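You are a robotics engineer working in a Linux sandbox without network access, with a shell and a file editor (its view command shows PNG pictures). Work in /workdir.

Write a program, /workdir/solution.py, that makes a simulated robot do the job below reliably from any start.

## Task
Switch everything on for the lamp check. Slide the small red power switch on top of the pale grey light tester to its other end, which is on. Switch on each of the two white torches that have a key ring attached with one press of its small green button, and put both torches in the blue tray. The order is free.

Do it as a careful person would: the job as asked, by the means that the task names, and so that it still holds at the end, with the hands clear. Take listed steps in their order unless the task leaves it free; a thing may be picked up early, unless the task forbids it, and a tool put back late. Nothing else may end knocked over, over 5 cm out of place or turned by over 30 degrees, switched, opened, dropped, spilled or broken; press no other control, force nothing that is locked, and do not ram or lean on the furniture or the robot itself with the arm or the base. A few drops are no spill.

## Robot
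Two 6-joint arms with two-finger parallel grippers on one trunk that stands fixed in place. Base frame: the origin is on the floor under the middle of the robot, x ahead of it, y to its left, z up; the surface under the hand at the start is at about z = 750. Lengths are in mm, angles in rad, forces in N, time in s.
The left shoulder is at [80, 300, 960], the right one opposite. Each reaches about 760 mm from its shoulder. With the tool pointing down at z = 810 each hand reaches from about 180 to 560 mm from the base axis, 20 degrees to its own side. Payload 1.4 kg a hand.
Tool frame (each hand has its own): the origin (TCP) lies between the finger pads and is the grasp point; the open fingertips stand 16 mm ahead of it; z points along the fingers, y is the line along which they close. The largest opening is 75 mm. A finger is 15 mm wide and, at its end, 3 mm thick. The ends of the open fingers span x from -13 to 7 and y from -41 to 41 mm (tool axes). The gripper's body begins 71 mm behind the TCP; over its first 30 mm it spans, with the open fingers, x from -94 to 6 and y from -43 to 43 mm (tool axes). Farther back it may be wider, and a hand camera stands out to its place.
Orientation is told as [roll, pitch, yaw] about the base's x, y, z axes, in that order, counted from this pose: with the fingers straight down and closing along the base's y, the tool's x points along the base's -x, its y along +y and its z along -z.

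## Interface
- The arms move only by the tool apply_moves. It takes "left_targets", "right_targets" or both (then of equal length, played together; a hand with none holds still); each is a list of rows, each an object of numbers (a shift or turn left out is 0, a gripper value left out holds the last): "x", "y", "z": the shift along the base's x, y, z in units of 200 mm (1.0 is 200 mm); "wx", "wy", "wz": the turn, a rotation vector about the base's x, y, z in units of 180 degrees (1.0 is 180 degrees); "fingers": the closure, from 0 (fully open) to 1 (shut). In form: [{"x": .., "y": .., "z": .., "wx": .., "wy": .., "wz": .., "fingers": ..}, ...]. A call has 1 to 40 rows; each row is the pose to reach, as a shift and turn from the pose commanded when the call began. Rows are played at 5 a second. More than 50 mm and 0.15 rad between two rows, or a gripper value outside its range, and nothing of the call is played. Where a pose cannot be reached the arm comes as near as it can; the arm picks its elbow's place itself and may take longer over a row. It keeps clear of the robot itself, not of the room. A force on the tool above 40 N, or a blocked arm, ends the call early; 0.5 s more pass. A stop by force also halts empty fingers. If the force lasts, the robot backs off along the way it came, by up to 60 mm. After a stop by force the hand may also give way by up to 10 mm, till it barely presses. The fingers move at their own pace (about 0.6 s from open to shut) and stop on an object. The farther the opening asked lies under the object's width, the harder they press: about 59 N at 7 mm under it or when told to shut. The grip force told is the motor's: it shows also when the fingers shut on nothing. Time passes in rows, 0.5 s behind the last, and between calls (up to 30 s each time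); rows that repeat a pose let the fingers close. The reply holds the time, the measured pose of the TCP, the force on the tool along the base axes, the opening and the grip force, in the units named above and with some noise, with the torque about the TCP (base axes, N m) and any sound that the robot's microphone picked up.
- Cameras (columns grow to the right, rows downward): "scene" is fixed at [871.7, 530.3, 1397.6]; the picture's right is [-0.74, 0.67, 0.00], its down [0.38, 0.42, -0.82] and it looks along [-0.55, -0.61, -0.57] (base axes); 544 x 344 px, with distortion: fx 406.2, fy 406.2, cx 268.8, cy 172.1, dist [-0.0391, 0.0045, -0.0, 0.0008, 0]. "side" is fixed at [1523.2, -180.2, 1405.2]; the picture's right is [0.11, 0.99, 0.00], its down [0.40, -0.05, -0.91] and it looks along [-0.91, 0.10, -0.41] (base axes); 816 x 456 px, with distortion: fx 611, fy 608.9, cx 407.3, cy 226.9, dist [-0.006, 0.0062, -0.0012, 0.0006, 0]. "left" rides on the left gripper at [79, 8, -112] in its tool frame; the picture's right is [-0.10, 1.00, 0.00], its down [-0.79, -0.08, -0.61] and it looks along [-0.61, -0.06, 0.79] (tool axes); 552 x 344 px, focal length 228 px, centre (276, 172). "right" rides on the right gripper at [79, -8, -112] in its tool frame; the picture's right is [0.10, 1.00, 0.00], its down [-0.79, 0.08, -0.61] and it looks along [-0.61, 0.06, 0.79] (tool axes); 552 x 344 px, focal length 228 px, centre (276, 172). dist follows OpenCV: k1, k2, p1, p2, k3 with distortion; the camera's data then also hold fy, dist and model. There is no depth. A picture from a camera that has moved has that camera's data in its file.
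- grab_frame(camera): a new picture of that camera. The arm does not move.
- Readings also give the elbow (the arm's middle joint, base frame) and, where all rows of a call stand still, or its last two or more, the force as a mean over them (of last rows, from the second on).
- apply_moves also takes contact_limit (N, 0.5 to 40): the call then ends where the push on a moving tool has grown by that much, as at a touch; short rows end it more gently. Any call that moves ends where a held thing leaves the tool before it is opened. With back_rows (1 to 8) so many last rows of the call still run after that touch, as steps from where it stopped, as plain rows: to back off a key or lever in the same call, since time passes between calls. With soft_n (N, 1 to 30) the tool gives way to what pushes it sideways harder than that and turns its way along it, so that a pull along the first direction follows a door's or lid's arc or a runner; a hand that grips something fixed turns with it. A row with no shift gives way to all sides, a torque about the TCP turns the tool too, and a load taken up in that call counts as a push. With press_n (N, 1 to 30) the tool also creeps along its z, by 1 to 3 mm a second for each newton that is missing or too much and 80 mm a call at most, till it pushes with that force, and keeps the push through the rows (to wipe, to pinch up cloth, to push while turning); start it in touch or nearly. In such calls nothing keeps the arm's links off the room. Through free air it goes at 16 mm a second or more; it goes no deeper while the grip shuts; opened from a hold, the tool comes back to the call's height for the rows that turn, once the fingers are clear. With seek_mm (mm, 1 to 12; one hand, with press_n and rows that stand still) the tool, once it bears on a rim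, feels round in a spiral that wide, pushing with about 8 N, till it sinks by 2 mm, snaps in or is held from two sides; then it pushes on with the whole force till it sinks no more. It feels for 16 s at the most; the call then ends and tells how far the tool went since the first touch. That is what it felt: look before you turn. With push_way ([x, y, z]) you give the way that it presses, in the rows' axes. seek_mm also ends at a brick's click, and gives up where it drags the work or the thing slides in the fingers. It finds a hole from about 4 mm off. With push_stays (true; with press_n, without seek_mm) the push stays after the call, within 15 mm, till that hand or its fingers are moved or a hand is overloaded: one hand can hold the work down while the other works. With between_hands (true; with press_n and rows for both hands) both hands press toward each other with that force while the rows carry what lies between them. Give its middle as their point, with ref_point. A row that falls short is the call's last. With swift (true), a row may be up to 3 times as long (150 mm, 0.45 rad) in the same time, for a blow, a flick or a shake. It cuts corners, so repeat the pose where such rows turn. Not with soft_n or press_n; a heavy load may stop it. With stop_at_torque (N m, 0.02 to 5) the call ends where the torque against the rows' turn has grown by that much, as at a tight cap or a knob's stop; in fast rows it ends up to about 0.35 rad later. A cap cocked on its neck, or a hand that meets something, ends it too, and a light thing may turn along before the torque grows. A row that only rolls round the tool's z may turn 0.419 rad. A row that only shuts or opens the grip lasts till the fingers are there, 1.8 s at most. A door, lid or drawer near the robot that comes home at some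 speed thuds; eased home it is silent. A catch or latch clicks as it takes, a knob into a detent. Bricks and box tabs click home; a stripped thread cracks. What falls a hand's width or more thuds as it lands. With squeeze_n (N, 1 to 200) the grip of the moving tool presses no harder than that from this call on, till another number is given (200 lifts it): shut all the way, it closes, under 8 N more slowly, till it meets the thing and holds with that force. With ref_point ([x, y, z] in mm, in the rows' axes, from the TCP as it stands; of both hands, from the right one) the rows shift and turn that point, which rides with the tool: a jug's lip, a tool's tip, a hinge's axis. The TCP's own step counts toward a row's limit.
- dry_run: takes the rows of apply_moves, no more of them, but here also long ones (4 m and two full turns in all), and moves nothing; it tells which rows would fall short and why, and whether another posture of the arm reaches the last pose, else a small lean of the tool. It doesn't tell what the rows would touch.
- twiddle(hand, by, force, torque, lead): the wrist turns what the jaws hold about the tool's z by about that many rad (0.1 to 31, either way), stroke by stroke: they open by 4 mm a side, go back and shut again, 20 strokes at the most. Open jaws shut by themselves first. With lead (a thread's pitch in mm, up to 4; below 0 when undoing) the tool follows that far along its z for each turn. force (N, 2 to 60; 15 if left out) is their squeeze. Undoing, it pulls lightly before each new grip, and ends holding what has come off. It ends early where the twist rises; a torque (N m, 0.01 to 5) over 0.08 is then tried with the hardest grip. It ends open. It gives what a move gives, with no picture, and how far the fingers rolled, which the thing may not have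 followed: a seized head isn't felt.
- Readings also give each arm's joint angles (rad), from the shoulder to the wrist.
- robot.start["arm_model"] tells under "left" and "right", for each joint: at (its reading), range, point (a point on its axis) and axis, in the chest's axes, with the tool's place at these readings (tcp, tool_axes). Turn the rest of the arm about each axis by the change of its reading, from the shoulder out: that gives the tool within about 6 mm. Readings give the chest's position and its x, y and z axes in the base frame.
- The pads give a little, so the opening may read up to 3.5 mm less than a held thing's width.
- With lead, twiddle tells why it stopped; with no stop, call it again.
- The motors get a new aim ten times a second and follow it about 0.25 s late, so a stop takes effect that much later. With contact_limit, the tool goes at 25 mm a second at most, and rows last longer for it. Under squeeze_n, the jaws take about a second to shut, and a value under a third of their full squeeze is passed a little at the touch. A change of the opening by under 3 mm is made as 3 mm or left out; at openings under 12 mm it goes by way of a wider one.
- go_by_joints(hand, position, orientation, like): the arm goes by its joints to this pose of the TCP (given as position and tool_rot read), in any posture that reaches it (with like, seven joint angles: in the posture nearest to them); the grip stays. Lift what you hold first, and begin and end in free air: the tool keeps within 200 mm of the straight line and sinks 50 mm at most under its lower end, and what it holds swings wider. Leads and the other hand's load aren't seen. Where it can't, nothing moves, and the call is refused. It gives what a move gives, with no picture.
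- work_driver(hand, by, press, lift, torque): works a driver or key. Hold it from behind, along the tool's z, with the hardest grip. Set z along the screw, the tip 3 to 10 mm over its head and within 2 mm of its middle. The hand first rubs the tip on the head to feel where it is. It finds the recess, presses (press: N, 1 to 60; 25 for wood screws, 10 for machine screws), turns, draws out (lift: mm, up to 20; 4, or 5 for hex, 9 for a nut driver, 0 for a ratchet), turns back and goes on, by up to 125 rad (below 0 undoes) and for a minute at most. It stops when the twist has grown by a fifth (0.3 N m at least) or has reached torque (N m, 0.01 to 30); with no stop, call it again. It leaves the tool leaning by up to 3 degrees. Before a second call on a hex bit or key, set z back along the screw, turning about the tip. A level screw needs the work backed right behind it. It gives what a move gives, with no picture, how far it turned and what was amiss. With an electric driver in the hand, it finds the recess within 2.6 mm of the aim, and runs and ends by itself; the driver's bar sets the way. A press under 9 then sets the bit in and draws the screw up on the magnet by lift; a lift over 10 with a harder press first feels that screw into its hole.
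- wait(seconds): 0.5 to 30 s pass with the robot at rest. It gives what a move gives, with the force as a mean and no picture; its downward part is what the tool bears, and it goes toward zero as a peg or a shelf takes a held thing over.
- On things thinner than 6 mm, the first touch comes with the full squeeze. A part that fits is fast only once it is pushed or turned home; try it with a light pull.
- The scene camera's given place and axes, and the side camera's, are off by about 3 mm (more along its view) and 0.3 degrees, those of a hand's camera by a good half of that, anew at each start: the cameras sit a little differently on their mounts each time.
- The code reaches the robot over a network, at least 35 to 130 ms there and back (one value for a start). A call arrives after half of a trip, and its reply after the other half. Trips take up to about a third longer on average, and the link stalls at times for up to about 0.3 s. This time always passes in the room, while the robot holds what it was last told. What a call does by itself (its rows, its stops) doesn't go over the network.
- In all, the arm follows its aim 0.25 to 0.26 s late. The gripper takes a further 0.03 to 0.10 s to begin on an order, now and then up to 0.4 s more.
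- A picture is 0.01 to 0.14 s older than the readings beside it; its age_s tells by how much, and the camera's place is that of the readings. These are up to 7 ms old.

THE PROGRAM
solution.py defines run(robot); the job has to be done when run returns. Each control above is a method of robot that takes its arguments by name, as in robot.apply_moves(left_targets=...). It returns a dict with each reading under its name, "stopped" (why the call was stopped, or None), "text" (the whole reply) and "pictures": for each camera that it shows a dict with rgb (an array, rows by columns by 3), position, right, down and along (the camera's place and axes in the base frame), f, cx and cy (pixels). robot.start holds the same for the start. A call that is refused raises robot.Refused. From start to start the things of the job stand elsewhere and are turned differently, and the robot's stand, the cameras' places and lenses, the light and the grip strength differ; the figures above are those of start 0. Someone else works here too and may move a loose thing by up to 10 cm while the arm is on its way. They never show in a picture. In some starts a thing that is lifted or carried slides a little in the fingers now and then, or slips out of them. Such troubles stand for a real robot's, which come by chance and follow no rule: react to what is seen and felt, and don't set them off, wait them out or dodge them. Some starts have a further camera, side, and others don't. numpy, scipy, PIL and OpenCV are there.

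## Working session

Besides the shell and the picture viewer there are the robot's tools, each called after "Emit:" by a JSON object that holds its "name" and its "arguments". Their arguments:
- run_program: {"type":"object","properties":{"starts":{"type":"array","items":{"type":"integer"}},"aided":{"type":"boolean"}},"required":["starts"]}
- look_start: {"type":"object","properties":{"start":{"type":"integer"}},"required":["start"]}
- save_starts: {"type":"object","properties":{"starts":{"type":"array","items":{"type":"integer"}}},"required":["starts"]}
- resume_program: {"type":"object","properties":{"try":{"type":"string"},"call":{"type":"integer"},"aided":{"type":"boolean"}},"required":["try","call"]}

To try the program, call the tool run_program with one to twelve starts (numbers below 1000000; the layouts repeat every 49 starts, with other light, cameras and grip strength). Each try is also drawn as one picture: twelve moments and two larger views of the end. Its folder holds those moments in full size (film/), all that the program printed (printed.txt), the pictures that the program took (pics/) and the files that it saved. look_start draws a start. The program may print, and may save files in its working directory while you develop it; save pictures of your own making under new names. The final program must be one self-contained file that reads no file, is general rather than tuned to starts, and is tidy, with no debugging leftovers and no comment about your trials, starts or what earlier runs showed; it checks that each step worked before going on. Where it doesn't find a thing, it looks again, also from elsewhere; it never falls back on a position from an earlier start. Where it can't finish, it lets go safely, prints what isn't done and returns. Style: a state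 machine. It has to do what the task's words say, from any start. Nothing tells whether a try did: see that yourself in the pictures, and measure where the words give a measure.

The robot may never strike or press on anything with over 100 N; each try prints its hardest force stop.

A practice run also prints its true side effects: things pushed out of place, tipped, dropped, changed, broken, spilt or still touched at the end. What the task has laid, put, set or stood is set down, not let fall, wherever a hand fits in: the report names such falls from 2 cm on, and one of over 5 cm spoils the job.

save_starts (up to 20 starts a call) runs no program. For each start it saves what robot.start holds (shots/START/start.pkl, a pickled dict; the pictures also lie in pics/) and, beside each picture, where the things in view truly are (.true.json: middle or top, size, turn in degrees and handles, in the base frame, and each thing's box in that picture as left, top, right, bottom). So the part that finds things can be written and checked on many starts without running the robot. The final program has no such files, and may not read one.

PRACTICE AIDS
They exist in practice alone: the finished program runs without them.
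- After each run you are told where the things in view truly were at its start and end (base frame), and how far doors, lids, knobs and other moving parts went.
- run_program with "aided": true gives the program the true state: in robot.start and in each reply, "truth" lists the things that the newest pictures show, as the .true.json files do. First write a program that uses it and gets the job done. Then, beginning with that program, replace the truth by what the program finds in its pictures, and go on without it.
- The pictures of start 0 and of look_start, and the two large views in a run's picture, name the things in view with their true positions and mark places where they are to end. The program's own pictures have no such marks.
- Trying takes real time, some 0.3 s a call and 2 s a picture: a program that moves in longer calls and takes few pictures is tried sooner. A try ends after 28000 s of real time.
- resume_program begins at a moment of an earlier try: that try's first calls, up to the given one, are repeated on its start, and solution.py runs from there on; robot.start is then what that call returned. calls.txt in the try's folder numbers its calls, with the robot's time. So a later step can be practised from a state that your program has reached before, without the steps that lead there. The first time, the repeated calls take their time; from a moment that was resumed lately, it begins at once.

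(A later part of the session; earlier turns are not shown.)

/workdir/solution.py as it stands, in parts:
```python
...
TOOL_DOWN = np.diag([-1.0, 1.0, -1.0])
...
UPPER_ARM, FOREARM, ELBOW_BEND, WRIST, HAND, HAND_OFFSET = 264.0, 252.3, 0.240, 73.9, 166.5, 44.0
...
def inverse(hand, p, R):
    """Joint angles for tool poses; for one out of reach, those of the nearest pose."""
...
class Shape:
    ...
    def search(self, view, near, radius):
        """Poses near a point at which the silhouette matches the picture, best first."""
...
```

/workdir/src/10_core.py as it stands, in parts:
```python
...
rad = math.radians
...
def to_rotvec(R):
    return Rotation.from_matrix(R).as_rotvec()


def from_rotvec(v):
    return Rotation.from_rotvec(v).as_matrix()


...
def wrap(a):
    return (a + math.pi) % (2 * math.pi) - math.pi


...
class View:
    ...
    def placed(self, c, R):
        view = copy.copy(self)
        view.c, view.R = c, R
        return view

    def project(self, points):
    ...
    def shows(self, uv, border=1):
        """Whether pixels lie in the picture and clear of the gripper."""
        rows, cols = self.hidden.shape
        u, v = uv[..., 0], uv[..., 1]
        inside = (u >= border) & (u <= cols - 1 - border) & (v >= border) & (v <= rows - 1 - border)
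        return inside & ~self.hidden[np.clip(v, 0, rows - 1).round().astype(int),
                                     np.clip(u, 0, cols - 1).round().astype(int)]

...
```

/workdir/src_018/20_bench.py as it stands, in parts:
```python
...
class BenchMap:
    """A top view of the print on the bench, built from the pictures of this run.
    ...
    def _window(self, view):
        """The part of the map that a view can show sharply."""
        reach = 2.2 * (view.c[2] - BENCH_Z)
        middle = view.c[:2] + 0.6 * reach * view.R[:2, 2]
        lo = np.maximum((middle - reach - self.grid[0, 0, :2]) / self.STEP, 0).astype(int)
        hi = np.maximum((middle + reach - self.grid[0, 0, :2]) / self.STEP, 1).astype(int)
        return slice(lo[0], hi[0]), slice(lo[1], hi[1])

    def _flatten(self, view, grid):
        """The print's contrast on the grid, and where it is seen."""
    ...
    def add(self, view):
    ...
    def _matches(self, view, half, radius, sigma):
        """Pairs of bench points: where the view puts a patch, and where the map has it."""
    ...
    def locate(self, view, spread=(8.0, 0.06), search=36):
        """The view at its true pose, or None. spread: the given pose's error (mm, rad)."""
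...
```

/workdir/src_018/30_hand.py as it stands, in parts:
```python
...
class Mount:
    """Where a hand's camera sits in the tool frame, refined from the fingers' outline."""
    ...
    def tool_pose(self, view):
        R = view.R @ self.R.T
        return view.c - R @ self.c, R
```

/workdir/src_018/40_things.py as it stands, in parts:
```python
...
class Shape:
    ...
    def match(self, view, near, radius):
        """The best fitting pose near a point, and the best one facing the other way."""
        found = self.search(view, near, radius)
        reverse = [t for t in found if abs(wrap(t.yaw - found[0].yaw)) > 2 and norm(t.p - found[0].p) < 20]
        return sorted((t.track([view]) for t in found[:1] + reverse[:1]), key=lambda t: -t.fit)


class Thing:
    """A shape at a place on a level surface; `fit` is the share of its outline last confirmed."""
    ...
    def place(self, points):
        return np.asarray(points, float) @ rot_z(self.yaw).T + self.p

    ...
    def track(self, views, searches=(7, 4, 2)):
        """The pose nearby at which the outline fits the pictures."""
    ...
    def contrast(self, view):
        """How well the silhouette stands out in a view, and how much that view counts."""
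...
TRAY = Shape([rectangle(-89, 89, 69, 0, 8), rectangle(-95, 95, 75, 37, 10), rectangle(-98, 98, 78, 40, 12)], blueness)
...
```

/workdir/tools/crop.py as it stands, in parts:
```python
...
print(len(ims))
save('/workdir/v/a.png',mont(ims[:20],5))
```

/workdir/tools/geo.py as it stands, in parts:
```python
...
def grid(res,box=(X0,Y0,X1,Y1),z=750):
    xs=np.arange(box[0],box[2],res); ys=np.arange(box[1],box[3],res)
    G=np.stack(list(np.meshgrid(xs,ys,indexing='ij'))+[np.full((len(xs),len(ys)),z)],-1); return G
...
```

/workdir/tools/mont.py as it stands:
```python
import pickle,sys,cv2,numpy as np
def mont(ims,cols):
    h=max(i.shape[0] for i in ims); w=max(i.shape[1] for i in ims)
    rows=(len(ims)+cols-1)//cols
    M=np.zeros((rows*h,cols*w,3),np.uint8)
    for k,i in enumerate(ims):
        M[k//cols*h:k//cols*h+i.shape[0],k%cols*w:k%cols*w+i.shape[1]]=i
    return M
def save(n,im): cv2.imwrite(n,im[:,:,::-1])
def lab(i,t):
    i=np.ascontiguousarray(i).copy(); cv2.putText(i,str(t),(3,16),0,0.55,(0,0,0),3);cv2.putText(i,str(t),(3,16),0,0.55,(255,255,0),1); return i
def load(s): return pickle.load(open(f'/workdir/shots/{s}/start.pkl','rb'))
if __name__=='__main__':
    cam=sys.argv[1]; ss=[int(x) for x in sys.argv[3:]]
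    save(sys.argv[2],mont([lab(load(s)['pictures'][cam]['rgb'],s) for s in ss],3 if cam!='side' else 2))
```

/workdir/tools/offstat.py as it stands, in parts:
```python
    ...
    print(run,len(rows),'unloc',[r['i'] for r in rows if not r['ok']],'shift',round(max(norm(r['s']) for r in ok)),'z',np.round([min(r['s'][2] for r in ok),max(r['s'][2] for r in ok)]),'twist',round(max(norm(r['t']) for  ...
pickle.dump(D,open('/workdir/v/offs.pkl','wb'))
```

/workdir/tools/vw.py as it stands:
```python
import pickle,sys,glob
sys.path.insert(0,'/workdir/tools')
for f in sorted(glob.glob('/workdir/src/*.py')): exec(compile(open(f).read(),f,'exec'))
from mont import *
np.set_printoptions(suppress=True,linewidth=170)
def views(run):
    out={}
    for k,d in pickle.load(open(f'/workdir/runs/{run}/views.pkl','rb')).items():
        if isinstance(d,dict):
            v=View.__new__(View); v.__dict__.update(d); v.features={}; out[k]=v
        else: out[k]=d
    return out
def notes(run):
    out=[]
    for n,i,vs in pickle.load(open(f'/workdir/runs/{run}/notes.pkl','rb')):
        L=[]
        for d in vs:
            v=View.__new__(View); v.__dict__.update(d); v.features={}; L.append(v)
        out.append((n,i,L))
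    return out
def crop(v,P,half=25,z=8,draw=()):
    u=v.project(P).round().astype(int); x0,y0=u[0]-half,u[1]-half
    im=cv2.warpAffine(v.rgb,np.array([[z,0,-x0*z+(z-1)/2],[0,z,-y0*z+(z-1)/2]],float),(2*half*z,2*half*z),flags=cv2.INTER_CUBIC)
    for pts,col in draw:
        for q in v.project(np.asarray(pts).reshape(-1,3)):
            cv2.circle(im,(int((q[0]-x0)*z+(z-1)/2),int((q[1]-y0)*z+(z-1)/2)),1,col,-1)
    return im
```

```bash
cd /workdir && cp solution_dev_019.py solution.py && python - <<'E'
exec(open('/workdir/tools/vw.py').read())
import re,collections
D=pickle.load(open('/workdir/runs/020_start28/probe.pkl','rb'))
why=collections.Counter()
for P,R,t in D:
    m=re.search(r'\(row (\d+): ([^;]*);',t)
    R0=R[0]; ang=Rotation.from_matrix(R0@TOOL_DOWN).as_euler('ZXY',degrees=True).round()*[1,1,-1]
    k=int(m.group(1))-1 if m else len(P)-1
    why[m.group(2) if m else t[:40]]+=1
    p=P[k]; q=inverse('right',p,R0); w=p-HAND*R0[:,2]-HAND_OFFSET*R0[:,0]; cam=p+R0@[79,-8,-112]
    if m and p[1]>=-200: print(p.astype(int),ang[[0,2]].astype(int),'q',q.round(2),'w',w.round().astype(int),'cam',cam.round().astype(int),m.group(2)[-12:],'FIRST' if k==0 else '')
print(why)
E
```

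```text
[ 212 -200  770] [-69 -15] q [0.11 0.21 2.7  0.3  0.25 1.3 ] w [ 243 -280  919] cam [ 188 -159  899] robot's body 
[ 180 -200  770] [-24 -15] q [0.32 0.31 2.56 0.47 0.17 0.72] w [ 258 -235  919] cam [ 134 -188  899] robot's body 
[ 180 -200  770] [ 21 -15] q [0.58 0.4  2.42 0.58 0.05 0.2 ] w [ 260 -169  919] cam [ 139 -224  899] robot's body 
[ 212 -200  770] [ 66 -15] q [ 0.76  0.44  2.34  0.61 -0.1  -0.38] w [ 247 -122  919] cam [ 200 -246  899] robot's body 
[ 252 -200  770] [111 -15] q [ 0.84  0.37  2.45  0.45 -0.23 -1.08] w [ 221 -120  919] cam [ 276 -241  899] robot's body 
[ 220 -200  770] [-69  10] q [ 0.48  0.09  2.68  0.39 -0.17  1.69] w [ 225 -213  942] cam [ 178 -112  867] robot's body 
[ 236 -200  770] [-24  10] q [ 0.46  0.14  2.62  0.26 -0.13  0.87] w [ 249 -206  942] cam [ 144 -168  867] robot's body 
[ 228 -200  770] [21 10] q [ 0.53  0.13  2.65  0.19 -0.03  0.16] w [ 241 -195  942] cam [ 140 -242  867] robot's body 
[ 220 -200  770] [66 10] q [ 0.6   0.1   2.68  0.21  0.09 -0.55] w [ 226 -187  942] cam [ 188 -292  867] robot's body 
[ 244 -200  770] [111  10] q [ 0.57  0.16  2.6   0.35  0.17 -1.37] w [ 239 -187  942] cam [ 286 -288  867] robot's body 
[ 308 -200  770] [-24  38] q [ 0.6   0.21  2.67 -0.13 -0.55  0.91] w [ 246 -172  928] cam [ 185 -154  810] robot's body 
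[ 228 -200  770] [111  38] q [ 0.19  0.21  2.63  0.44  0.65 -1.8 ] w [ 252 -263  928] cam [ 283 -320  810] robot's body 
[ 196 -200  860] [-69 -15] q [ 0.12 -0.23  2.6   0.84  0.25  1.32] w [ 227 -280 1009] cam [ 172 -159  989] robot's body 
[ 180 -200  860] [-24 -15] q [ 0.32 -0.02  2.43  0.93  0.17  0.72] w [ 258 -235 1009] cam [ 134 -188  989] robot's body 
[ 180 -200  860] [ 21 -15] q [0.58 0.11 2.3  0.99 0.05 0.2 ] w [ 260 -169 1009] cam [ 139 -224  989] robot's body 
[ 196 -200  860] [ 66 -15] q [ 0.81  0.13  2.27  0.99 -0.09 -0.33] w [ 231 -122 1009] cam [ 184 -246  989] robot's body 
[ 204 -200  860] [111 -15] q [ 1.01 -0.02  2.42  0.89 -0.21 -0.91] w [ 173 -120 1009] cam [ 228 -241  989] robot's body 
[ 196 -200  860] [-69  10] q [ 0.55 -0.31  2.56  0.93 -0.17  1.76] w [ 201 -213 1032] cam [ 154 -112  957] robot's body 
[ 180 -200  860] [-24  10] q [ 0.62 -0.37  2.59  0.83 -0.15  1.03] w [ 193 -206 1032] cam [  88 -168  957] robot's body 
[ 212 -200  860] [21 10] q [ 0.57 -0.24  2.51  0.7  -0.03  0.2 ] w [ 225 -195 1032] cam [ 124 -242  957] robot's body 
[ 196 -200  860] [66 10] q [ 0.67 -0.3   2.55  0.74  0.08 -0.47] w [ 202 -187 1032] cam [ 164 -292  957] robot's body 
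[ 204 -200  860] [111  10] q [ 0.69 -0.28  2.53  0.83  0.17 -1.25] w [ 199 -187 1032] cam [ 246 -288  957] robot's body 
[ 180 -200  860] [-24  38] q [ 1.14 -0.42  2.68  0.88 -0.66  1.56] w [ 118 -172 1018] cam [  57 -154  900] robot's body 
[ 204 -200  860] [111  38] q [ 0.21 -0.22  2.55  0.93  0.65 -1.76] w [ 228 -263 1018] cam [ 259 -320  900] robot's body 
[ 204 -100  770] [-52 -15] q [0.59 0.34 2.5  0.32 0.26 1.51] w [ 256 -168  919] cam [169 -67 899] robot's body 
[ 164 -100  770] [ -7 -15] q [0.79 0.44 2.32 0.54 0.21 0.9 ] w [ 249 -111  919] cam [ 116 -102  899] robot's body 
[ 188 -100  770] [ 38 -15] q [0.91 0.6  2.05 0.75 0.07 0.25] w [256 -48 919] cam [ 155 -135  899] robot's body 
[ 220 -100  770] [ 83 -15] q [ 1.03  0.63  1.99  0.76 -0.1  -0.4 ] w [231 -15 919] cam [ 222 -148  899] robot's body 
[ 268 -100  770] [128 -15] q [ 1.04  0.54  2.15  0.56 -0.24 -1.17] w [216 -32 919] cam [ 303 -133  899] robot's body 
[ 220 -100  770] [-52  10] q [ 0.84  0.3   2.41  0.47 -0.17  1.76] w [ 229 -111  942] cam [154 -28 867] robot's body 
[ 236 -100  770] [-7 10] q [ 0.81  0.33  2.36  0.35 -0.14  0.93] w [ 250 -102  942] cam [139 -95 867] robot's body 
[ 236 -100  770] [38 10] q [ 0.84  0.34  2.35  0.28 -0.03  0.18] w [247 -91 942] cam [ 164 -166  867] robot's body 
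[ 220 -100  770] [83 10] q [ 0.92  0.31  2.4   0.28  0.09 -0.51] w [222 -86 942] cam [ 215 -197  867] robot's body 
[ 252 -100  770] [128  10] q [ 0.86  0.36  2.31  0.43  0.17 -1.37] w [243 -89 942] cam [ 318 -172  867] robot's body 
[ 316 -100  770] [-7 38] q [ 0.84  0.36  2.44 -0.08 -0.53  0.85] w [249 -91 928] cam [185 -91 810] robot's body 
[ 284 -100  770] [38 38] q [ 0.75  0.24  2.71 -0.47 -0.06  0.07] w [ 230 -141  928] cam [ 185 -186  810] robot's body 
[ 228 -100  770] [128  38] q [ 0.61  0.35  2.41  0.42  0.66 -1.63] w [ 269 -154  928] cam [ 314 -199  810] robot's body 
[ 196 -100  860] [-52 -15] q [0.61 0.01 2.4  0.75 0.26 1.53] w [ 248 -168 1009] cam [161 -67 989] robot's body 
[ 172 -100  860] [ -7 -15] q [0.76 0.2  2.18 0.93 0.2  0.88] w [ 257 -111 1009] cam [ 124 -102  989] robot's body 
[ 188 -100  860] [ 38 -15] q [0.91 0.38 1.94 1.07 0.07 0.25] w [ 256  -48 1009] cam [ 155 -135  989] robot's body 
[ 196 -100  860] [ 83 -15] q [ 1.09  0.38  1.94  1.07 -0.09 -0.34] w [ 207  -15 1009] cam [ 198 -148  989] robot's body 
[ 204 -100  860] [128 -15] q [ 1.24  0.23  2.14  0.92 -0.22 -0.97] w [ 152  -32 1009] cam [ 239 -133  989] robot's body 
[ 196 -100  860] [-52  10] q [ 0.92 -0.01  2.31  0.89 -0.17  1.83] w [ 205 -111 1032] cam [130 -28 957] robot's body 
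[ 164 -100  860] [-7 10] q [ 1.03 -0.07  2.36  0.77 -0.16  1.16] w [ 178 -102 1032] cam [ 67 -95 957] robot's body 
[ 188 -100  860] [38 10] q [ 0.98 -0.01  2.32  0.67 -0.06  0.32] w [ 199  -91 1032] cam [ 116 -166  957] robot's body 
[ 204 -100  860] [83 10] q [ 0.97  0.02  2.28  0.68  0.08 -0.46] w [ 206  -86 1032] cam [ 199 -197  957] robot's body 
[ 196 -100  860] [128  10] q [ 1.03 -0.    2.3   0.78  0.16 -1.19] w [ 187  -89 1032] cam [ 262 -172  957] robot's body 
[ 164 -100  860] [-7 38] q [ 1.4  -0.1   2.46  0.75 -0.66  1.51] w [  97  -91 1018] cam [ 33 -91 900] robot's body 
[ 188 -100  860] [38 38] q [ 1.13 -0.42  2.74  0.22 -0.29  0.39] w [ 134 -141 1018] cam [  89 -186  900] robot's body 
[ 204 -100  860] [83 38] q [ 0.78 -0.33  2.68  0.25  0.39 -0.55] w [ 195 -167 1018] cam [ 195 -231  900] robot's body 
[ 196 -100  860] [128  38] q [ 0.69 -0.03  2.39  0.76  0.66 -1.53] w [ 237 -154 1018] cam [ 282 -199  900] robot's body 
[188   0 770] [-41 -15] q [0.9  0.52 2.18 0.43 0.26 1.62] w [253 -56 919] cam [147  25 899] robot's body 
[164   0 770] [  4 -15] q [1.02 0.68 1.88 0.74 0.21 0.93] w [249   6 919] cam [117 -11 899] robot's body 
[204   0 770] [ 49 -15] q [1.07 0.88 1.51 1.01 0.05 0.21] w [260  65 919] cam [179 -41 899] robot's body 
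[228   0 770] [ 94 -15] q [ 1.17  0.88  1.51  0.99 -0.12 -0.46] w [222  85 919] cam [239 -47 899] robot's body 
[284   0 770] [139 -15] q [ 1.15  0.75  1.74  0.72 -0.25 -1.27] w [219  56 919] cam [325 -25 899] robot's body 
[236   0 770] [-41  10] q [ 1.    0.56  1.99  0.62 -0.17  1.72] w [247  -9 942] cam [157  58 867] robot's body 
[252   0 770] [ 4 10] q [ 0.97  0.59  1.94  0.51 -0.14  0.89] w [266   1 942] cam [156 -15 867] robot's body 
[228   0 770] [49 10] q [ 1.05  0.55  2.    0.42 -0.03  0.19] w [237  11 942] cam [170 -79 867] robot's body 
[228   0 770] [94 10] q [ 1.08  0.55  2.    0.44  0.09 -0.55] w [227  14 942] cam [243 -96 867] robot's body 
[260   0 770] [139  10] q [ 1.02  0.6   1.92  0.6   0.17 -1.4 ] w [249   9 942] cam [339 -58 867] robot's body 
[292   0 770] [-41  38] q [ 1.09  0.75  1.7   0.86 -0.64  1.86] w [241  44 928] cam [188  80 810] robot's body 
[316   0 770] [ 4 38] q [ 1.    0.54  2.14  0.03 -0.52  0.81] w [248  -5 928] cam [186 -17 810] robot's body 
[260   0 770] [49 38] q [ 1.01  0.39  2.46 -0.37 -0.1   0.12] w [216 -51 928] cam [ 180 -104  810] robot's body 
[220   0 770] [94 38] q [ 0.95  0.37  2.46 -0.23  0.4  -0.58] w [225 -68 928] cam [ 237 -130  810] robot's body 
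[220   0 770] [139  38] q [ 0.88  0.55  2.08  0.5   0.66 -1.54] w [271 -44 928] cam [324 -80 810] robot's body 
[188   0 860] [-41 -15] q [0.9  0.28 2.07 0.78 0.26 1.62] w [ 253  -56 1009] cam [147  25 989] robot's body 
[172   0 860] [  4 -15] q [1.   0.51 1.75 1.05 0.21 0.91] w [ 257    6 1009] cam [125 -11 989] robot's body 
[196   0 860] [ 49 -15] q [1.09 0.71 1.43 1.26 0.06 0.22] w [ 252   65 1009] cam [171 -41 989] robot's body 
[204   0 860] [ 94 -15] q [ 1.23  0.69  1.45  1.24 -0.1  -0.4 ] w [ 198   85 1009] cam [215 -47 989] robot's body 
[204   0 860] [139 -15] q [ 1.35  0.5   1.76  1.01 -0.23 -1.06] w [ 139   56 1009] cam [245 -25 989] robot's body 
[188   0 860] [-41  10] q [ 1.12  0.3   1.95  0.94 -0.17  1.84] w [ 199   -9 1032] cam [109  58 957] robot's body 
[164   0 860] [ 4 10] q [ 1.2   0.27  1.99  0.81 -0.16  1.12] w [ 178    1 1032] cam [ 68 -15 957] robot's body 
[196   0 860] [49 10] q [ 1.13  0.32  1.93  0.73 -0.05  0.27] w [ 205   11 1032] cam [138 -79 957] robot's body 
[204   0 860] [94 10] q [ 1.14  0.33  1.91  0.75  0.08 -0.49] w [ 203   14 1032] cam [219 -96 957] robot's body 
[196   0 860] [139  10] q [ 1.19  0.31  1.93  0.84  0.17 -1.24] w [ 185    9 1032] cam [275 -58 957] robot's body 
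[164   0 860] [ 4 38] q [ 1.45  0.19  2.16  0.65 -0.65  1.33] w [  96   -5 1018] cam [ 34 -17 900] robot's body 
[196   0 860] [49 38] q [ 1.22 -0.02  2.44  0.08 -0.22  0.29] w [ 152  -51 1018] cam [ 116 -104  900] robot's body 
[196   0 860] [94 38] q [ 1.03  0.02  2.4   0.16  0.36 -0.51] w [ 201  -68 1018] cam [ 213 -130  900] robot's body 
[196   0 860] [139  38] q [ 0.94  0.27  2.04  0.76  0.66 -1.47] w [ 247  -44 1018] cam [300 -80 900] robot's body 
[188 100 770] [-33 -15] q [1.06 0.78 1.69 0.65 0.26 1.63] w [260  53 919] cam [144 119 899] robot's body 
[164 100 770] [ 12 -15] q [1.15 1.   1.26 1.04 0.21 0.92] w [248 118 919] cam [119  82 899] robot's body 
[164 100 770] [ 57 -15] q [1.26 1.22 0.82 1.35 0.07 0.26] w [211 172 919] cam [145  56 899] robot's body FIRST
[204 100 770] [102 -15] q [ 1.32  1.25  0.77  1.36 -0.12 -0.45] w [186 184 919] cam [222  55 899] robot's body FIRST
[284 100 770] [147 -15] q [ 1.24  1.03  1.2   0.98 -0.25 -1.31] w [212 147 919] cam [328  81 899] robot's body 
[244 100 770] [-33  10] q [ 1.11  0.85  1.46  0.86 -0.17  1.69] w [256  92 942] cam [158 146 867] robot's body 
[244 100 770] [12 10] q [ 1.11  0.85  1.45  0.73 -0.14  0.9 ] w [258 103 942] cam [151  72 867] robot's body 
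[220 100 770] [57 10] q [ 1.18  0.82  1.51  0.64 -0.03  0.19] w [228 112 942] cam [174  14 867] robot's body 
[236 100 770] [102  10] q [ 1.18  0.84  1.47  0.69  0.1  -0.6 ] w [233 114 942] cam [264   7 867] robot's body 
[260 100 770] [147  10] q [ 1.14  0.87  1.41  0.84  0.17 -1.42] w [248 108 942] cam [346  54 867] robot's body 
[300 100 770] [-33  38] q [ 1.17  1.05  1.13  1.1  -0.65  1.8 ] w [243 137 928] cam [186 165 810] robot's body 
[308 100 770] [12 38] q [ 1.13  0.75  1.75  0.21 -0.51  0.8 ] w [242  86 928] cam [181  65 810] robot's body 
[244 100 770] [57 38] q [ 1.17  0.59  2.1  -0.2  -0.11  0.14] w [207  43 928] cam [179 -14 810] robot's body 
[220 100 770] [102  38] q [ 1.09  0.6   2.05 -0.04  0.4  -0.58] w [234  34 928] cam [255 -27 810] robot's body 
[220 100 770] [147  38] q [ 1.03  0.81  1.59  0.71  0.66 -1.52] w [277  63 928] cam [334  35 810] robot's body 
[188 100 860] [-33 -15] q [1.06 0.61 1.58 0.93 0.26 1.63] w [ 260   53 1009] cam [144 119 989] robot's body 
[180 100 860] [ 12 -15] q [1.12 0.91 1.07 1.33 0.21 0.89] w [ 264  118 1009] cam [135  82 989] robot's body 
[204 100 860] [147 -15] q [ 1.41  0.83  1.21  1.22 -0.24 -1.14] w [ 132  147 1009] cam [248  81 989] robot's body 
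[188 100 860] [-33  10] q [ 1.23  0.63  1.45  1.1  -0.17  1.81] w [ 200   92 1032] cam [102 146 957] robot's body 
[172 100 860] [12 10] q [ 1.27  0.62  1.47  0.96 -0.15  1.05] w [ 186  103 1032] cam [ 79  72 957] robot's body 
[196 100 860] [57 10] q [ 1.23  0.65  1.42  0.9  -0.04  0.24] w [ 204  112 1032] cam [150  14 957] robot's body 
[204 100 860] [102  10] q [ 1.24  0.66  1.4   0.93  0.09 -0.53] w [ 201  114 1032] cam [232   7 957] robot's body 
[196 100 860] [147  10] q [ 1.28  0.65  1.43  1.02  0.17 -1.29] w [ 184  108 1032] cam [282  54 957] robot's body 
[172 100 860] [12 38] q [ 1.45  0.48  1.76  0.66 -0.62  1.16] w [ 106   86 1018] cam [ 45  65 900] robot's body 
[196 100 860] [57 38] q [ 1.29  0.31  2.07  0.13 -0.18  0.24] w [ 159   43 1018] cam [131 -14 900] robot's body 
[204 100 860] [102  38] q [ 1.13  0.36  1.98  0.25  0.38 -0.54] w [ 218   34 1018] cam [239 -27 900] robot's body 
[196 100 860] [147  38] q [ 1.08  0.6   1.56  0.91  0.66 -1.46] w [ 253   63 1018] cam [310  35 900] robot's body 
Counter({"the arm would meet the robot's body": 125, 'every row is in reach': 22})
```

```bash
cd /workdir && python - <<'E'
exec(open('/workdir/tools/vw.py').read())
import re
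D=pickle.load(open('/workdir/runs/020_start28/probe.pkl','rb'))
S=[];free=[]
for P,R,t in D:
    m=re.search(r'\(row (\d+): ([^;]*); short by ([\d.]+)',t)
    if m and int(m.group(1))>1: k=int(m.group(1))-1; S.append((P[k]+[min(float(m.group(3)),8),0,0],R[0]))
    elif not m: free.append((P[-1],R[0]))
P=np.array([s[0] for s in S]);R=np.array([s[1] for s in S]); lo=P[:,2]<800
def room(x,P,R):
    C=np.array([[x[0],s*x[1],x[2]] for s in (1,-1)]+[[x[3],s*x[4],x[5]] for s in (1,-1)]+[[x[6],s*x[7],x[8]] for s in (1,-1)])
    return (P[:,:1]+R[:,0]@C.T).min(1)-x[9]
best=None
for seed in range(30):
    x0=np.array([100,25,-130,-95,45,-80,0,90,-80,120.])+np.random.default_rng(seed).normal(0,15,10)
    r=least_squares(lambda x:np.r_[room(x,P[lo],R[lo]),0.02*(x-x0)],x0,loss='soft_l1',f_scale=4)
    if best is None or r.cost<best.cost: best=r
print(best.x.round()); e=room(best.x,P,R); print(np.sort(e[lo]).round()); print(np.sort(e[~lo]).round())
for x in ([105,30,-150,-100,45,-80,10,95,-80,125],):
    e=room(np.array(x,float),P,R); print(np.sort(e[lo]).round())
E
```

```text
[  54.   15. -181.  -93.   61.  -69.    7.   61.  -56.  165.]
[-14. -12. -10. -10.  -8.  -7.  -4.  -4.  -3.  -3.  -3.  -2.  -1.  -1.  -1.  -1.  -1.  -1.  -1.  -1.  -1.  -0.  -0.  -0.  -0.  -0.  -0.  -0.  -0.  -0.  -0.   0.   0.
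   0.   0.   0.   0.   0.   1.   1.   1.   1.   1.   1.   1.   1.   1.   2.   2.   2.   2.   3.   3.   3.   4.   4.   4.   4.   7.   9.  18.]
[-148. -148. -140. -125. -101.  -82.  -79.  -79.  -77.  -77.  -72.  -67.  -66.  -62.  -62.  -59.  -58.  -52.  -49.  -46.  -43.  -43.  -36.  -36.  -32.  -32.  -31.  -28.
  -28.  -25.  -25.  -25.  -25.  -24.  -24.  -24.  -24.  -24.  -23.  -23.  -21.  -21.  -19.  -19.  -18.  -18.  -16.  -14.   -6.   -5.   -4.   -2.   -2.   -1.   -1.    4.
    5.    6.    8.    8.   10.   24.]
[-22. -21. -20. -20. -17. -16. -13. -11.  -9.  -6.  -2.  -2.  -0.   0.   1.   1.   1.   1.   3.   4.   4.   4.   5.   5.   6.   6.   6.   7.   7.   7.   8.   9.  12.
  12.  12.  13.  13.  14.  14.  14.  15.  17.  17.  17.  18.  18.  18.  22.  30.  39.  41.  42.  44.  44.  47.  47.  48.  48.  50.  51.  53.]
```

```bash
cd /workdir && python - <<'E'
exec(open('/workdir/tools/vw.py').read())
D=pickle.load(open('/workdir/v/offs.pkl','rb'))
out=[]
for run,idx in (('019_start49006',11),):
    N=notes(run); S=[vs for n,i,vs in N if n=='survey'][0]
    b=BenchMap()
    for v in S[-2:]: b.add(v)
    for n,i,vs in N:
        if i<idx: b.add(vs[0])
    v=[vs[0] for n,i,vs in N if i==idx][0]
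    rows=[r for r in D if r['run']==run]; k=[r['i'] for r in rows].index(idx); r,pr=rows[k],rows[k-1]
    m=Mount(r['hand']); m.c=v.mount
    p,R=r['p']+pr['s'],from_rotvec(np.radians(pr['t']))@r['R']
    v0=v.placed(p+R@m.c,R@m.R)
    for args in (((6.0,0.03),24),((10.0,0.08),48)):
        l=b.locate(v0,*args); print(l and (m.tool_pose(l)[0]-r['p']).round(1))
    w=b._window(v0); ink,seen=b._flatten(v0,b.grid[w]); ref=b.total[w]/(b.weight[w]+1e-6)
    here,there=b._matches(v0,36,24,3.0); print(len(here)); print(np.c_[here[:,:2],(there-here)[:,:2]].round())
    g=lambda a:cv2.cvtColor(np.clip(128+a*400,0,255).astype(np.uint8),cv2.COLOR_GRAY2RGB)[::-1,::-1]
    H=max(ink.shape[0],344); pad=lambda a:np.pad(a,((0,H-a.shape[0]),(0,0),(0,0)))
    cv2.imwrite('/workdir/v/a.png',cv2.resize(np.hstack([pad(v.rgb),pad(g(ink)),pad(g(ref))]),None,fx=0.8,fy=0.8,interpolation=cv2.INTER_AREA)[...,::-1])
E
```

```text
[ 44.3  47.4 -32.8]
None
15
[[556. 114.  17.  20.]
 [565. 164.  19.  13.]
 [564. 195.  18.   8.]
 [554. 219.  17.   5.]
 [549. 251.  19.   3.]
 [588.  83.  11.  23.]
 [600. 126.  13.  18.]
 [599. 163.  14.  13.]
 [591. 187.  13.   6.]
 [587. 215.  13.   1.]
 [635.  98.   8.  18.]
 [635. 129.   6.  14.]
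 [628. 154.   4.   6.]
 [624. 224. -20.  21.]
 [650. 148.   0.   7.]]
```

View /workdir/v/a.png

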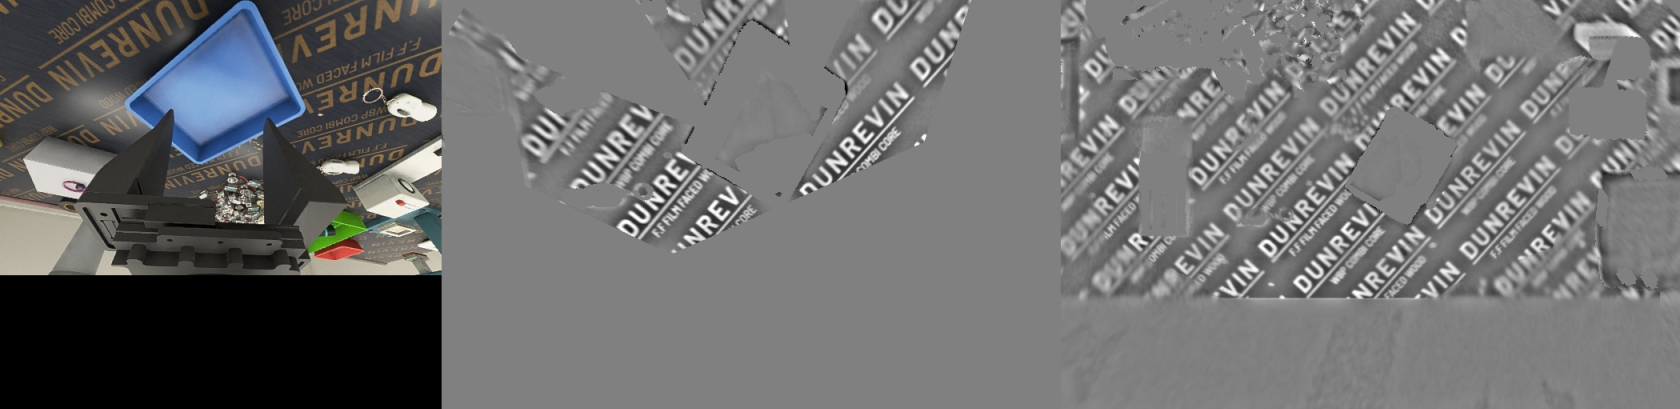

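```bash
cd /workdir && ls runs/019_start49006/pics | head -20; python - <<'E'
exec(open('/workdir/tools/vw.py').read())
import json
run='019_start49006'; N=notes(run); L=pickle.load(open(f'/workdir/runs/{run}/log.pkl','rb'))
v=[vs[0] for n,i,vs in N if i==11][0]
t=Thing(TRAY,[559,-134.5,750],rad(150)).track([v]); print('tray in located view',t.p,t.fit,'cam',v.c)
for i in (8,10,11):
    n,k,o=L[i]; print(i,n,[l for l in o['text'].split('\n') if not l.startswith(('left','chest'))])
    if 'right_targets' in k: print(np.array([[r['x']*200,r['y']*200,r['z']*200,r['wx']*180,r['wy']*180,r['wz']*180] for r in k['right_targets']]).round(0))
for f in sorted(glob.glob(f'/workdir/runs/{run}/pics/*right.json'))[:5]: print(f[-16:],json.load(open(f))['position'])
E
```

```text
000_left.json
000_left.png
000_right.json
000_right.png
000_scene.json
000_scene.png
000_side.json
000_side.png
003_left.json
003_left.png
005_left.json
005_left.png
009_right.json
009_right.png
012_right.json
012_right.png
014_right.json
014_right.png
017_scene.json
017_scene.png
tray in located view [ 559.  -134.5  750. ] 0.0 cam [ 501.53944033 -114.70501712  996.89454617]
8 apply_moves ['time: 26.7', 'right_position: [502.2, -114.5, 915.2]', 'right_tool_rot: [-0.012, -0.354, 0.265]', 'right_ft_force: [-7.5, -2.2, -2.1]', 'right_mean force: [-7.78, -2.64, -1.84]', 'right_ft_torque: [0.0, -0.07, -0.06]', 'right_width: 75.0', 'right_finger_force: 0.1', 'right_joint angles: [0.407, 0.681, 0.0, 1.166, 0.946, 1.632, 0.133]', 'right_elbow: [231.1, -226.0, 1164.9]', "right joints allow a turn about the tool's z of: [1.92, -2.269]"]
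[[ -0.   0.   0.  -0.   0.   0.]
 [ -0.   0.   0.  -0.   0.   0.]
 [ 21.   3.  -0.   1.  -2.   0.]
 [ 43.   6.  -0.   2.  -3.   0.]
 [ 64.   7.  -1.   3.  -5.   0.]
 [ 85.   7.  -1.   4.  -7.   0.]
 [106.   6.  -2.   5.  -8.   0.]
 [127.   5.  -3.   6. -10.   0.]
 [127.   5.  -3.   6. -10.   0.]
 [127.   5.  -3.   6. -10.   0.]]
10 apply_moves ['time: 28.9', 'right_position: [538.5, -127.5, 923.0]', 'right_tool_rot: [-0.023, -0.272, 0.319]', 'right_ft_force: [-13.3, -3.6, -3.7]', 'right_mean force: [-8.64, -2.55, -1.84]', 'right_ft_torque: [0.08, -0.29, -0.03]', 'right_width: 75.0', 'right_finger_force: 0.1', 'right_joint angles: [0.353, 1.004, 0.0, 0.548, 1.318, 1.602, 0.033]', 'right_elbow: [288.1, -216.1, 1101.9]', "right joints allow a turn about the tool's z of: [2.094, -2.094]"]
[[  0.   0.   0.  -0.  -0.   0.]
 [  0.   0.   0.  -0.  -0.   0.]
 [ 18.  -7.   0.  -2.   4.   1.]
 [ 27. -18.  -1.  -3.   8.   3.]
 [ 27. -18.  -1.  -3.   8.   3.]
 [ 27. -18.  -1.  -3.   8.   3.]]
11 grab_frame ['taken']
s/000_right.json [318.8, -306.6, 995.4]
s/009_right.json [284.0, -146.7, 1009.8]
s/012_right.json [395.2, -150.0, 993.1]
s/014_right.json [440.4, -165.4, 1008.6]
s/061_right.json [425.0, -17.0, 961.8]
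```

```bash
cd /workdir && python - <<'E'
exec(open('/workdir/tools/vw.py').read())
D=pickle.load(open('/workdir/v/offs.pkl','rb'))
run,idx='019_start49006',11
N=notes(run); S=[vs for n,i,vs in N if n=='survey'][0]
b=BenchMap()
for v in S[-2:]: b.add(v)
for n,i,vs in N:
    if i<idx: b.add(vs[0])
v=[vs[0] for n,i,vs in N if i==idx][0]
r=[r for r in D if r['run']==run and r['i']==idx][0]
m=Mount(r['hand']); m.c=v.mount
l=b.locate(v.placed(v.c-[67,68,0],v.R),(10,0.08),24)
print((m.tool_pose(l)[0]-r['p']).round(1),np.degrees(to_rotvec(m.tool_pose(l)[1]@r['R'].T)).round(1))
t=Thing(TRAY,[559,-134.5,750],rad(150)).track([l]); print(t.p,t.fit)
# offsets against the elbow angle, all runs
for r in D:
    q=inverse(r['hand'],r['p'],r['R'])
    if r['ok'] and (q[2]<0.72 or q[3]>1.25) : 
        same=[x for x in D if x['run']==r['run'] and x['hand']==r['hand'] and x['ok']]
        print(r['run'],r['i'],r['hand'],q.round(2),'ds',(r['s']-np.median([x['s'] for x in same],0)).round(),'dt',(r['t']-np.median([x['t'] for x in same],0)).round(1))
import pickle; s=pickle.load(open('/workdir/shots/6/start.pkl','rb')); print([(j['at'],j['range']) for j in s['arm_model']['right']['joints']] if 'joints' in s['arm_model']['right'] else s['arm_model']['right'])
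E
```

```text
[-23.2 -18.3 -33.2] [-2.2 11.2  0.1]
[ 559.07881356 -134.50372557  750.        ] 0.9701492537313433
017_start27 11 right [ 0.13  1.06  0.54  1.36  0.06 -0.01] ds [-5.  7.  0.] dt [0.2 1.7 0.2]
017_start27 181 right [ 0.13  1.09  0.49  1.39  0.07 -0.02] ds [-6.  7. -1.] dt [0.1 1.6 0.2]
017_start4 9 right [ 0.35  0.91  0.74  1.32 -0.01  0.07] ds [-2. -0.  2.] dt [-0.1  0.3  0. ]
017_start4 217 right [ 0.35  0.9   0.75  1.32 -0.01  0.07] ds [-1.  0.  2.] dt [-0.1  0.2  0.1]
018_start16 4 left [-0.35  0.91  0.72  1.33 -0.02  0.04] ds [ 1. -4.  0.] dt [-0.2  0.4 -0. ]
018_start16 9 right [ 0.36  0.87  0.84  1.25 -0.02  0.09] ds [-0. -1.  2.] dt [-0.5 -0.3  0.1]
018_start16 203 right [ 0.36  0.89  0.78  1.28 -0.02  0.09] ds [ 0. -1.  1.] dt [-0.5 -0.3  0.1]
018_start16 210 left [-0.34  0.94  0.67  1.37 -0.02  0.03] ds [-1. -3. -2.] dt [0.1 0.6 0. ]
018_start18 9 right [ 0.34  0.9   0.76  1.31 -0.    0.1 ] ds [-1.  0.  1.] dt [-0.6  0.2 -0.2]
018_start18 211 right [ 0.34  0.91  0.76  1.31 -0.    0.09] ds [-1.  0.  1.] dt [-0.5  0.1 -0. ]
018_start6 11 right [ 0.35  1.04  0.49  1.3  -0.02  0.02] ds [ 35.  65. -30.] dt [-0.   6.6  0.1]
018_start6 214 right [ 0.33  1.05  0.49  1.3  -0.02  0.02] ds [ 33.  65. -33.] dt [-0.1  7.4  0.2]
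018_start9 249 right [ 0.48  0.85  0.88  1.27 -0.03  0.04] ds [-0.  0.  1.] dt [ 0.1  0.  -0.3]
019_start22 11 right [0.18 0.94 0.72 1.31 0.01 0.05] ds [-4.  4.  2.] dt [1.  0.4 0.1]
019_start22 169 right [0.17 0.96 0.68 1.33 0.01 0.06] ds [-5.  4.  2.] dt [1.1 0.5 0.1]
019_start23 9 right [ 0.35  0.87  0.82  1.26 -0.    0.07] ds [-1.  0.  1.] dt [-0.1  0.2  0.1]
019_start23 187 right [ 0.35  0.87  0.83  1.25 -0.01  0.07] ds [-0.  0.  2.] dt [0.  0.2 0.1]
019_start26 9 right [ 0.37  0.87  0.83  1.25 -0.06  0.18] ds [-1. -0.  2.] dt [-0.8 -0.1  0.3]
019_start26 11 right [ 0.23  0.79  1.05  1.25 -0.02  0.08] ds [ 1. -2.  0.] dt [-0.3 -0.4  0.2]
019_start26 109 right [ 0.23  0.79  1.05  1.25 -0.02  0.08] ds [ 0. -2. -0.] dt [-0.4 -0.4  0.3]
019_start26 149 left [-0.41  1.08  0.72  1.3   0.   -1.56] ds [1. 2. 0.] dt [-0.  -0.2  0.1]
019_start28 131 right [ 0.81  1.35  0.49  1.02 -0.2   0.36] ds [-1.  1. -3.] dt [0.3 0.2 0.1]
019_start343002 2 left [-0.48  0.6   1.3   1.31 -0.04 -0.15] ds [  2.  -5. -14.] dt [ 0.3 -1.   0.6]
019_start49006 11 right [ 0.35  1.    0.55  1.32 -0.03  0.03] ds [ 34.  59. -28.] dt [-0.2  5.8  0.1]
019_start49006 56 right [ 0.35  1.    0.53  1.31 -0.03  0.03] ds [ 33.  58. -30.] dt [-0.3  5.9  0.2]
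019_start49006 243 right [ 0.35  1.    0.56  1.32 -0.03  0.04] ds [ 34.  59. -28.] dt [-0.2  5.7  0.1]
{'at': [0.00489, 0.46722, 0.0, 1.63136, 1.03847, 1.56294, -0.00611], 'range': [[-2.58309, 3.01942], [-1.53589, 2.05949], [0.0, 0.0], [0.03491, 3.05433], [-1.53589, 1.53589], [0.03491, 3.10669], [-2.05949, 2.05949]], 'point': [[60.0, -300.0, -40.9], [80.0, -299.9, 0.0], [80.0, -299.9, 0.0], [198.9, -299.3, 235.7], [440.8, -298.1, 164.1], [480.6, -297.9, 90.3], [441.3, -297.8, 54.8]], 'axis': [[0.0, 0.0, 1.0], [-0.0049, 1.0, 0.0], [0.0, 0.0, 0.0], [-0.0049, 1.0, 0.0], [-0.0049, 1.0, 0.0], [-1.0, -0.0049, -0.0045], [0.0045, 0.0078, -1.0]], 'slides': [False, False, False, False, False, False, False], 'tcp': [397.9, -297.3, -76.4], 'tool_axes': [[-0.9999, -0.011, -0.0046], [-0.0111, 0.9999, 0.0078], [0.0045, 0.0078, -1.0]]}
```

```bash
cd /workdir && grep -h '   tray' runs/019_start*/dbg.txt | sed 's/array//g' | cut -c1-120; python - <<'E'
exec(open('/workdir/tools/vw.py').read())
for run,i,old,true in (('019_start26',88,(504.3,-189.6,-97.3),(415.5,-218.9,-98.2)),('019_start49006',221,(559,-134.2,-30),(559,-134.2,-30))):
    v=[vs[0] for n,k,vs in notes(run) if k==i][0]
    T=lambda a:Thing(TRAY,[a[0],a[1],750],rad(a[2]))
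    f=lambda t:(t.p.round(1),round(math.degrees(wrap(t.yaw))),round(t.fit,2),np.round(t.contrast(v),2))
    print(run,'shown',v.shows(v.project(T(true).place(TRAY.coarse))).mean(),'track true',f(T(true).track([v])),'track old',f(T(old).track([v])))
    print([f(t) for t in TRAY.match(v,T(old).p,110)]); print([f(t) for t in TRAY.search(v,T(old).p,110)[:4]])
E
```

```text
   tray (([ 562. , -211.7,  750. ]), 54.7, 0.93, ([0.82, 0.52])) [ 537. -230.  859.] True 72
   tray (([ 562.1, -211.6,  750. ]), 54.4, 0.71, ([0.83, 0.32])) [ 550. -180.  870.] True 149
   tray (([ 296.7, -144. ,  750. ]), 25.6, 0.87, ([0.92, 0.68])) [ 260. -141.  867.] True 81
   tray (([ 297.9, -144. ,  750. ]), 25.6, 0.84, ([0.78, 0.5 ])) [ 330. -129.  865.] True 161
   tray (([ 462.9, -200. ,  750. ]), 9.2, 0.85, ([0.96, 0.43])) [ 474. -199.  865.] True 77
   tray (([ 461.9, -200.2,  750. ]), 9.1, 1.0, ([0.83, 0.49])) [ 427. -198.  864.] True 171
   tray (([ 449.5, -214.2,  750. ]), 98.4, 0.85, ([0.87, 0.5 ])) [ 453. -236.  862.] True 79
   tray (([ 449.8, -213.4,  750. ]), 98.4, 0.79, ([0.86, 0.35])) [ 438. -190.  864.] True 158
   tray None [ 486. -155.  868.] True 88
   tray (([ 415. , -218.6,  750. ]), -98.3, 0.84, ([0.91, 0.43])) [ 407. -196.  863.] True 136
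   tray (([ 415., -219.,  750.]), -98.1, 0.81, ([0.83, 0.45])) [ 418. -231.  861.] True 183
   tray (([ 492.2, -180.5,  750. ]), -101.6, 0.91, ([0.86, 0.46])) [ 503. -146.  868.] True 81
   tray (([ 466.4, -291.6,  750. ]), 90.9, 0.71, ([0.92, 0.33])) [ 460. -302.  861.] True 81
   tray (([ 466. , -291.2,  750. ]), 90.9, 1.0, ([0.72, 0.55])) [ 442. -242.  864.] True 158
   tray (([ 497.6, -298.2,  750. ]), 0.1, 0.93, ([0.86, 0.52])) [ 463. -303.  862.] True 113
   tray (([ 497.4, -298.4,  750. ]), 0.0, 0.71, ([0.87, 0.37])) [ 540. -298.  870.] True 194
   tray (([ 559.2, -134.2,  750. ]), -29.8, 0.8, ([0.92, 0.51])) [ 514. -124.  856.] True 135
   tray None [ 564. -130.  875.] True 221
   tray (([ 426.7, -326.9,  750. ]), -52.4, 1.0, ([0.85, 0.46])) [ 409. -304.  864.] True 123
   tray (([ 425.8, -327.4,  750. ]), -52.4, 0.88, ([0.81, 0.77])) [ 436. -364.  863.] True 210
   tray (([ 382.5, -273.5,  750. ]), 54.5, 0.8, ([0.93, 0.5 ])) [ 363. -288.  865.] True 106
   tray (([ 385.9, -272.8,  750. ]), 54.5, 0.92, ([0.83, 0.52])) [ 411. -247.  863.] True 183
   tray (([486.5, -79.4, 750. ]), 11.0, 0.84, ([0.88, 0.49])) [458. -84. 869.] True 78
   tray (([480.9, -80. , 750. ]), 11.2, 0.65, ([0.63, 0.43])) [496. -72. 862.] True 153
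019_start26 shown 0.4666666666666667 track true (array([ 415.8, -218.7,  750. ]), -98, np.float64(0.75), array([0.96, 0.34])) track old (array([ 504.3, -189.6,  750. ]), -97, 0.0, array([0.26, 0.63]))
[(array([ 405.9, -222.4,  750. ]), 80, 0.0, array([0.63, 0.31])), (array([ 405.9, -222.4,  750. ]), -100, 0.0, array([0.63, 0.31]))]
[(array([ 405.9, -222.4,  750. ]), 80, 0.0, array([0.63, 0.31])), (array([ 405.9, -222.4,  750. ]), -100, 0.0, array([0.63, 0.31])), (array([ 416.8, -227.9,  750. ]), 90, 0.0, array([0.81, 0.34])), (array([ 416.8, -227.9,  750. ]), -90, 0.0, array([0.81, 0.34]))]
019_start49006 shown 0.5666666666666667 track true (array([ 565.2, -134.3,  750. ]), -30, np.float64(0.38), array([0.55, 0.35])) track old (array([ 565.2, -134.3,  750. ]), -30, np.float64(0.38), array([0.55, 0.35]))
[(array([ 595.6, -139.8,  750. ]), 61, np.float64(0.33), array([0.52, 0.77])), (array([ 595.6, -139.8,  750. ]), -119, np.float64(0.33), array([0.52, 0.77]))]
[(array([ 586.3, -145.1,  750. ]), 70, 0.0, array([0.59, 0.82])), (array([ 586.3, -145.1,  750. ]), -110, 0.0, array([0.59, 0.82])), (array([ 575.4, -145.1,  750. ]), 150, 0.0, array([0.58, 0.32])), (array([ 575.4, -145.1,  750. ]), -30, 0.0, array([0.58, 0.32]))]
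```

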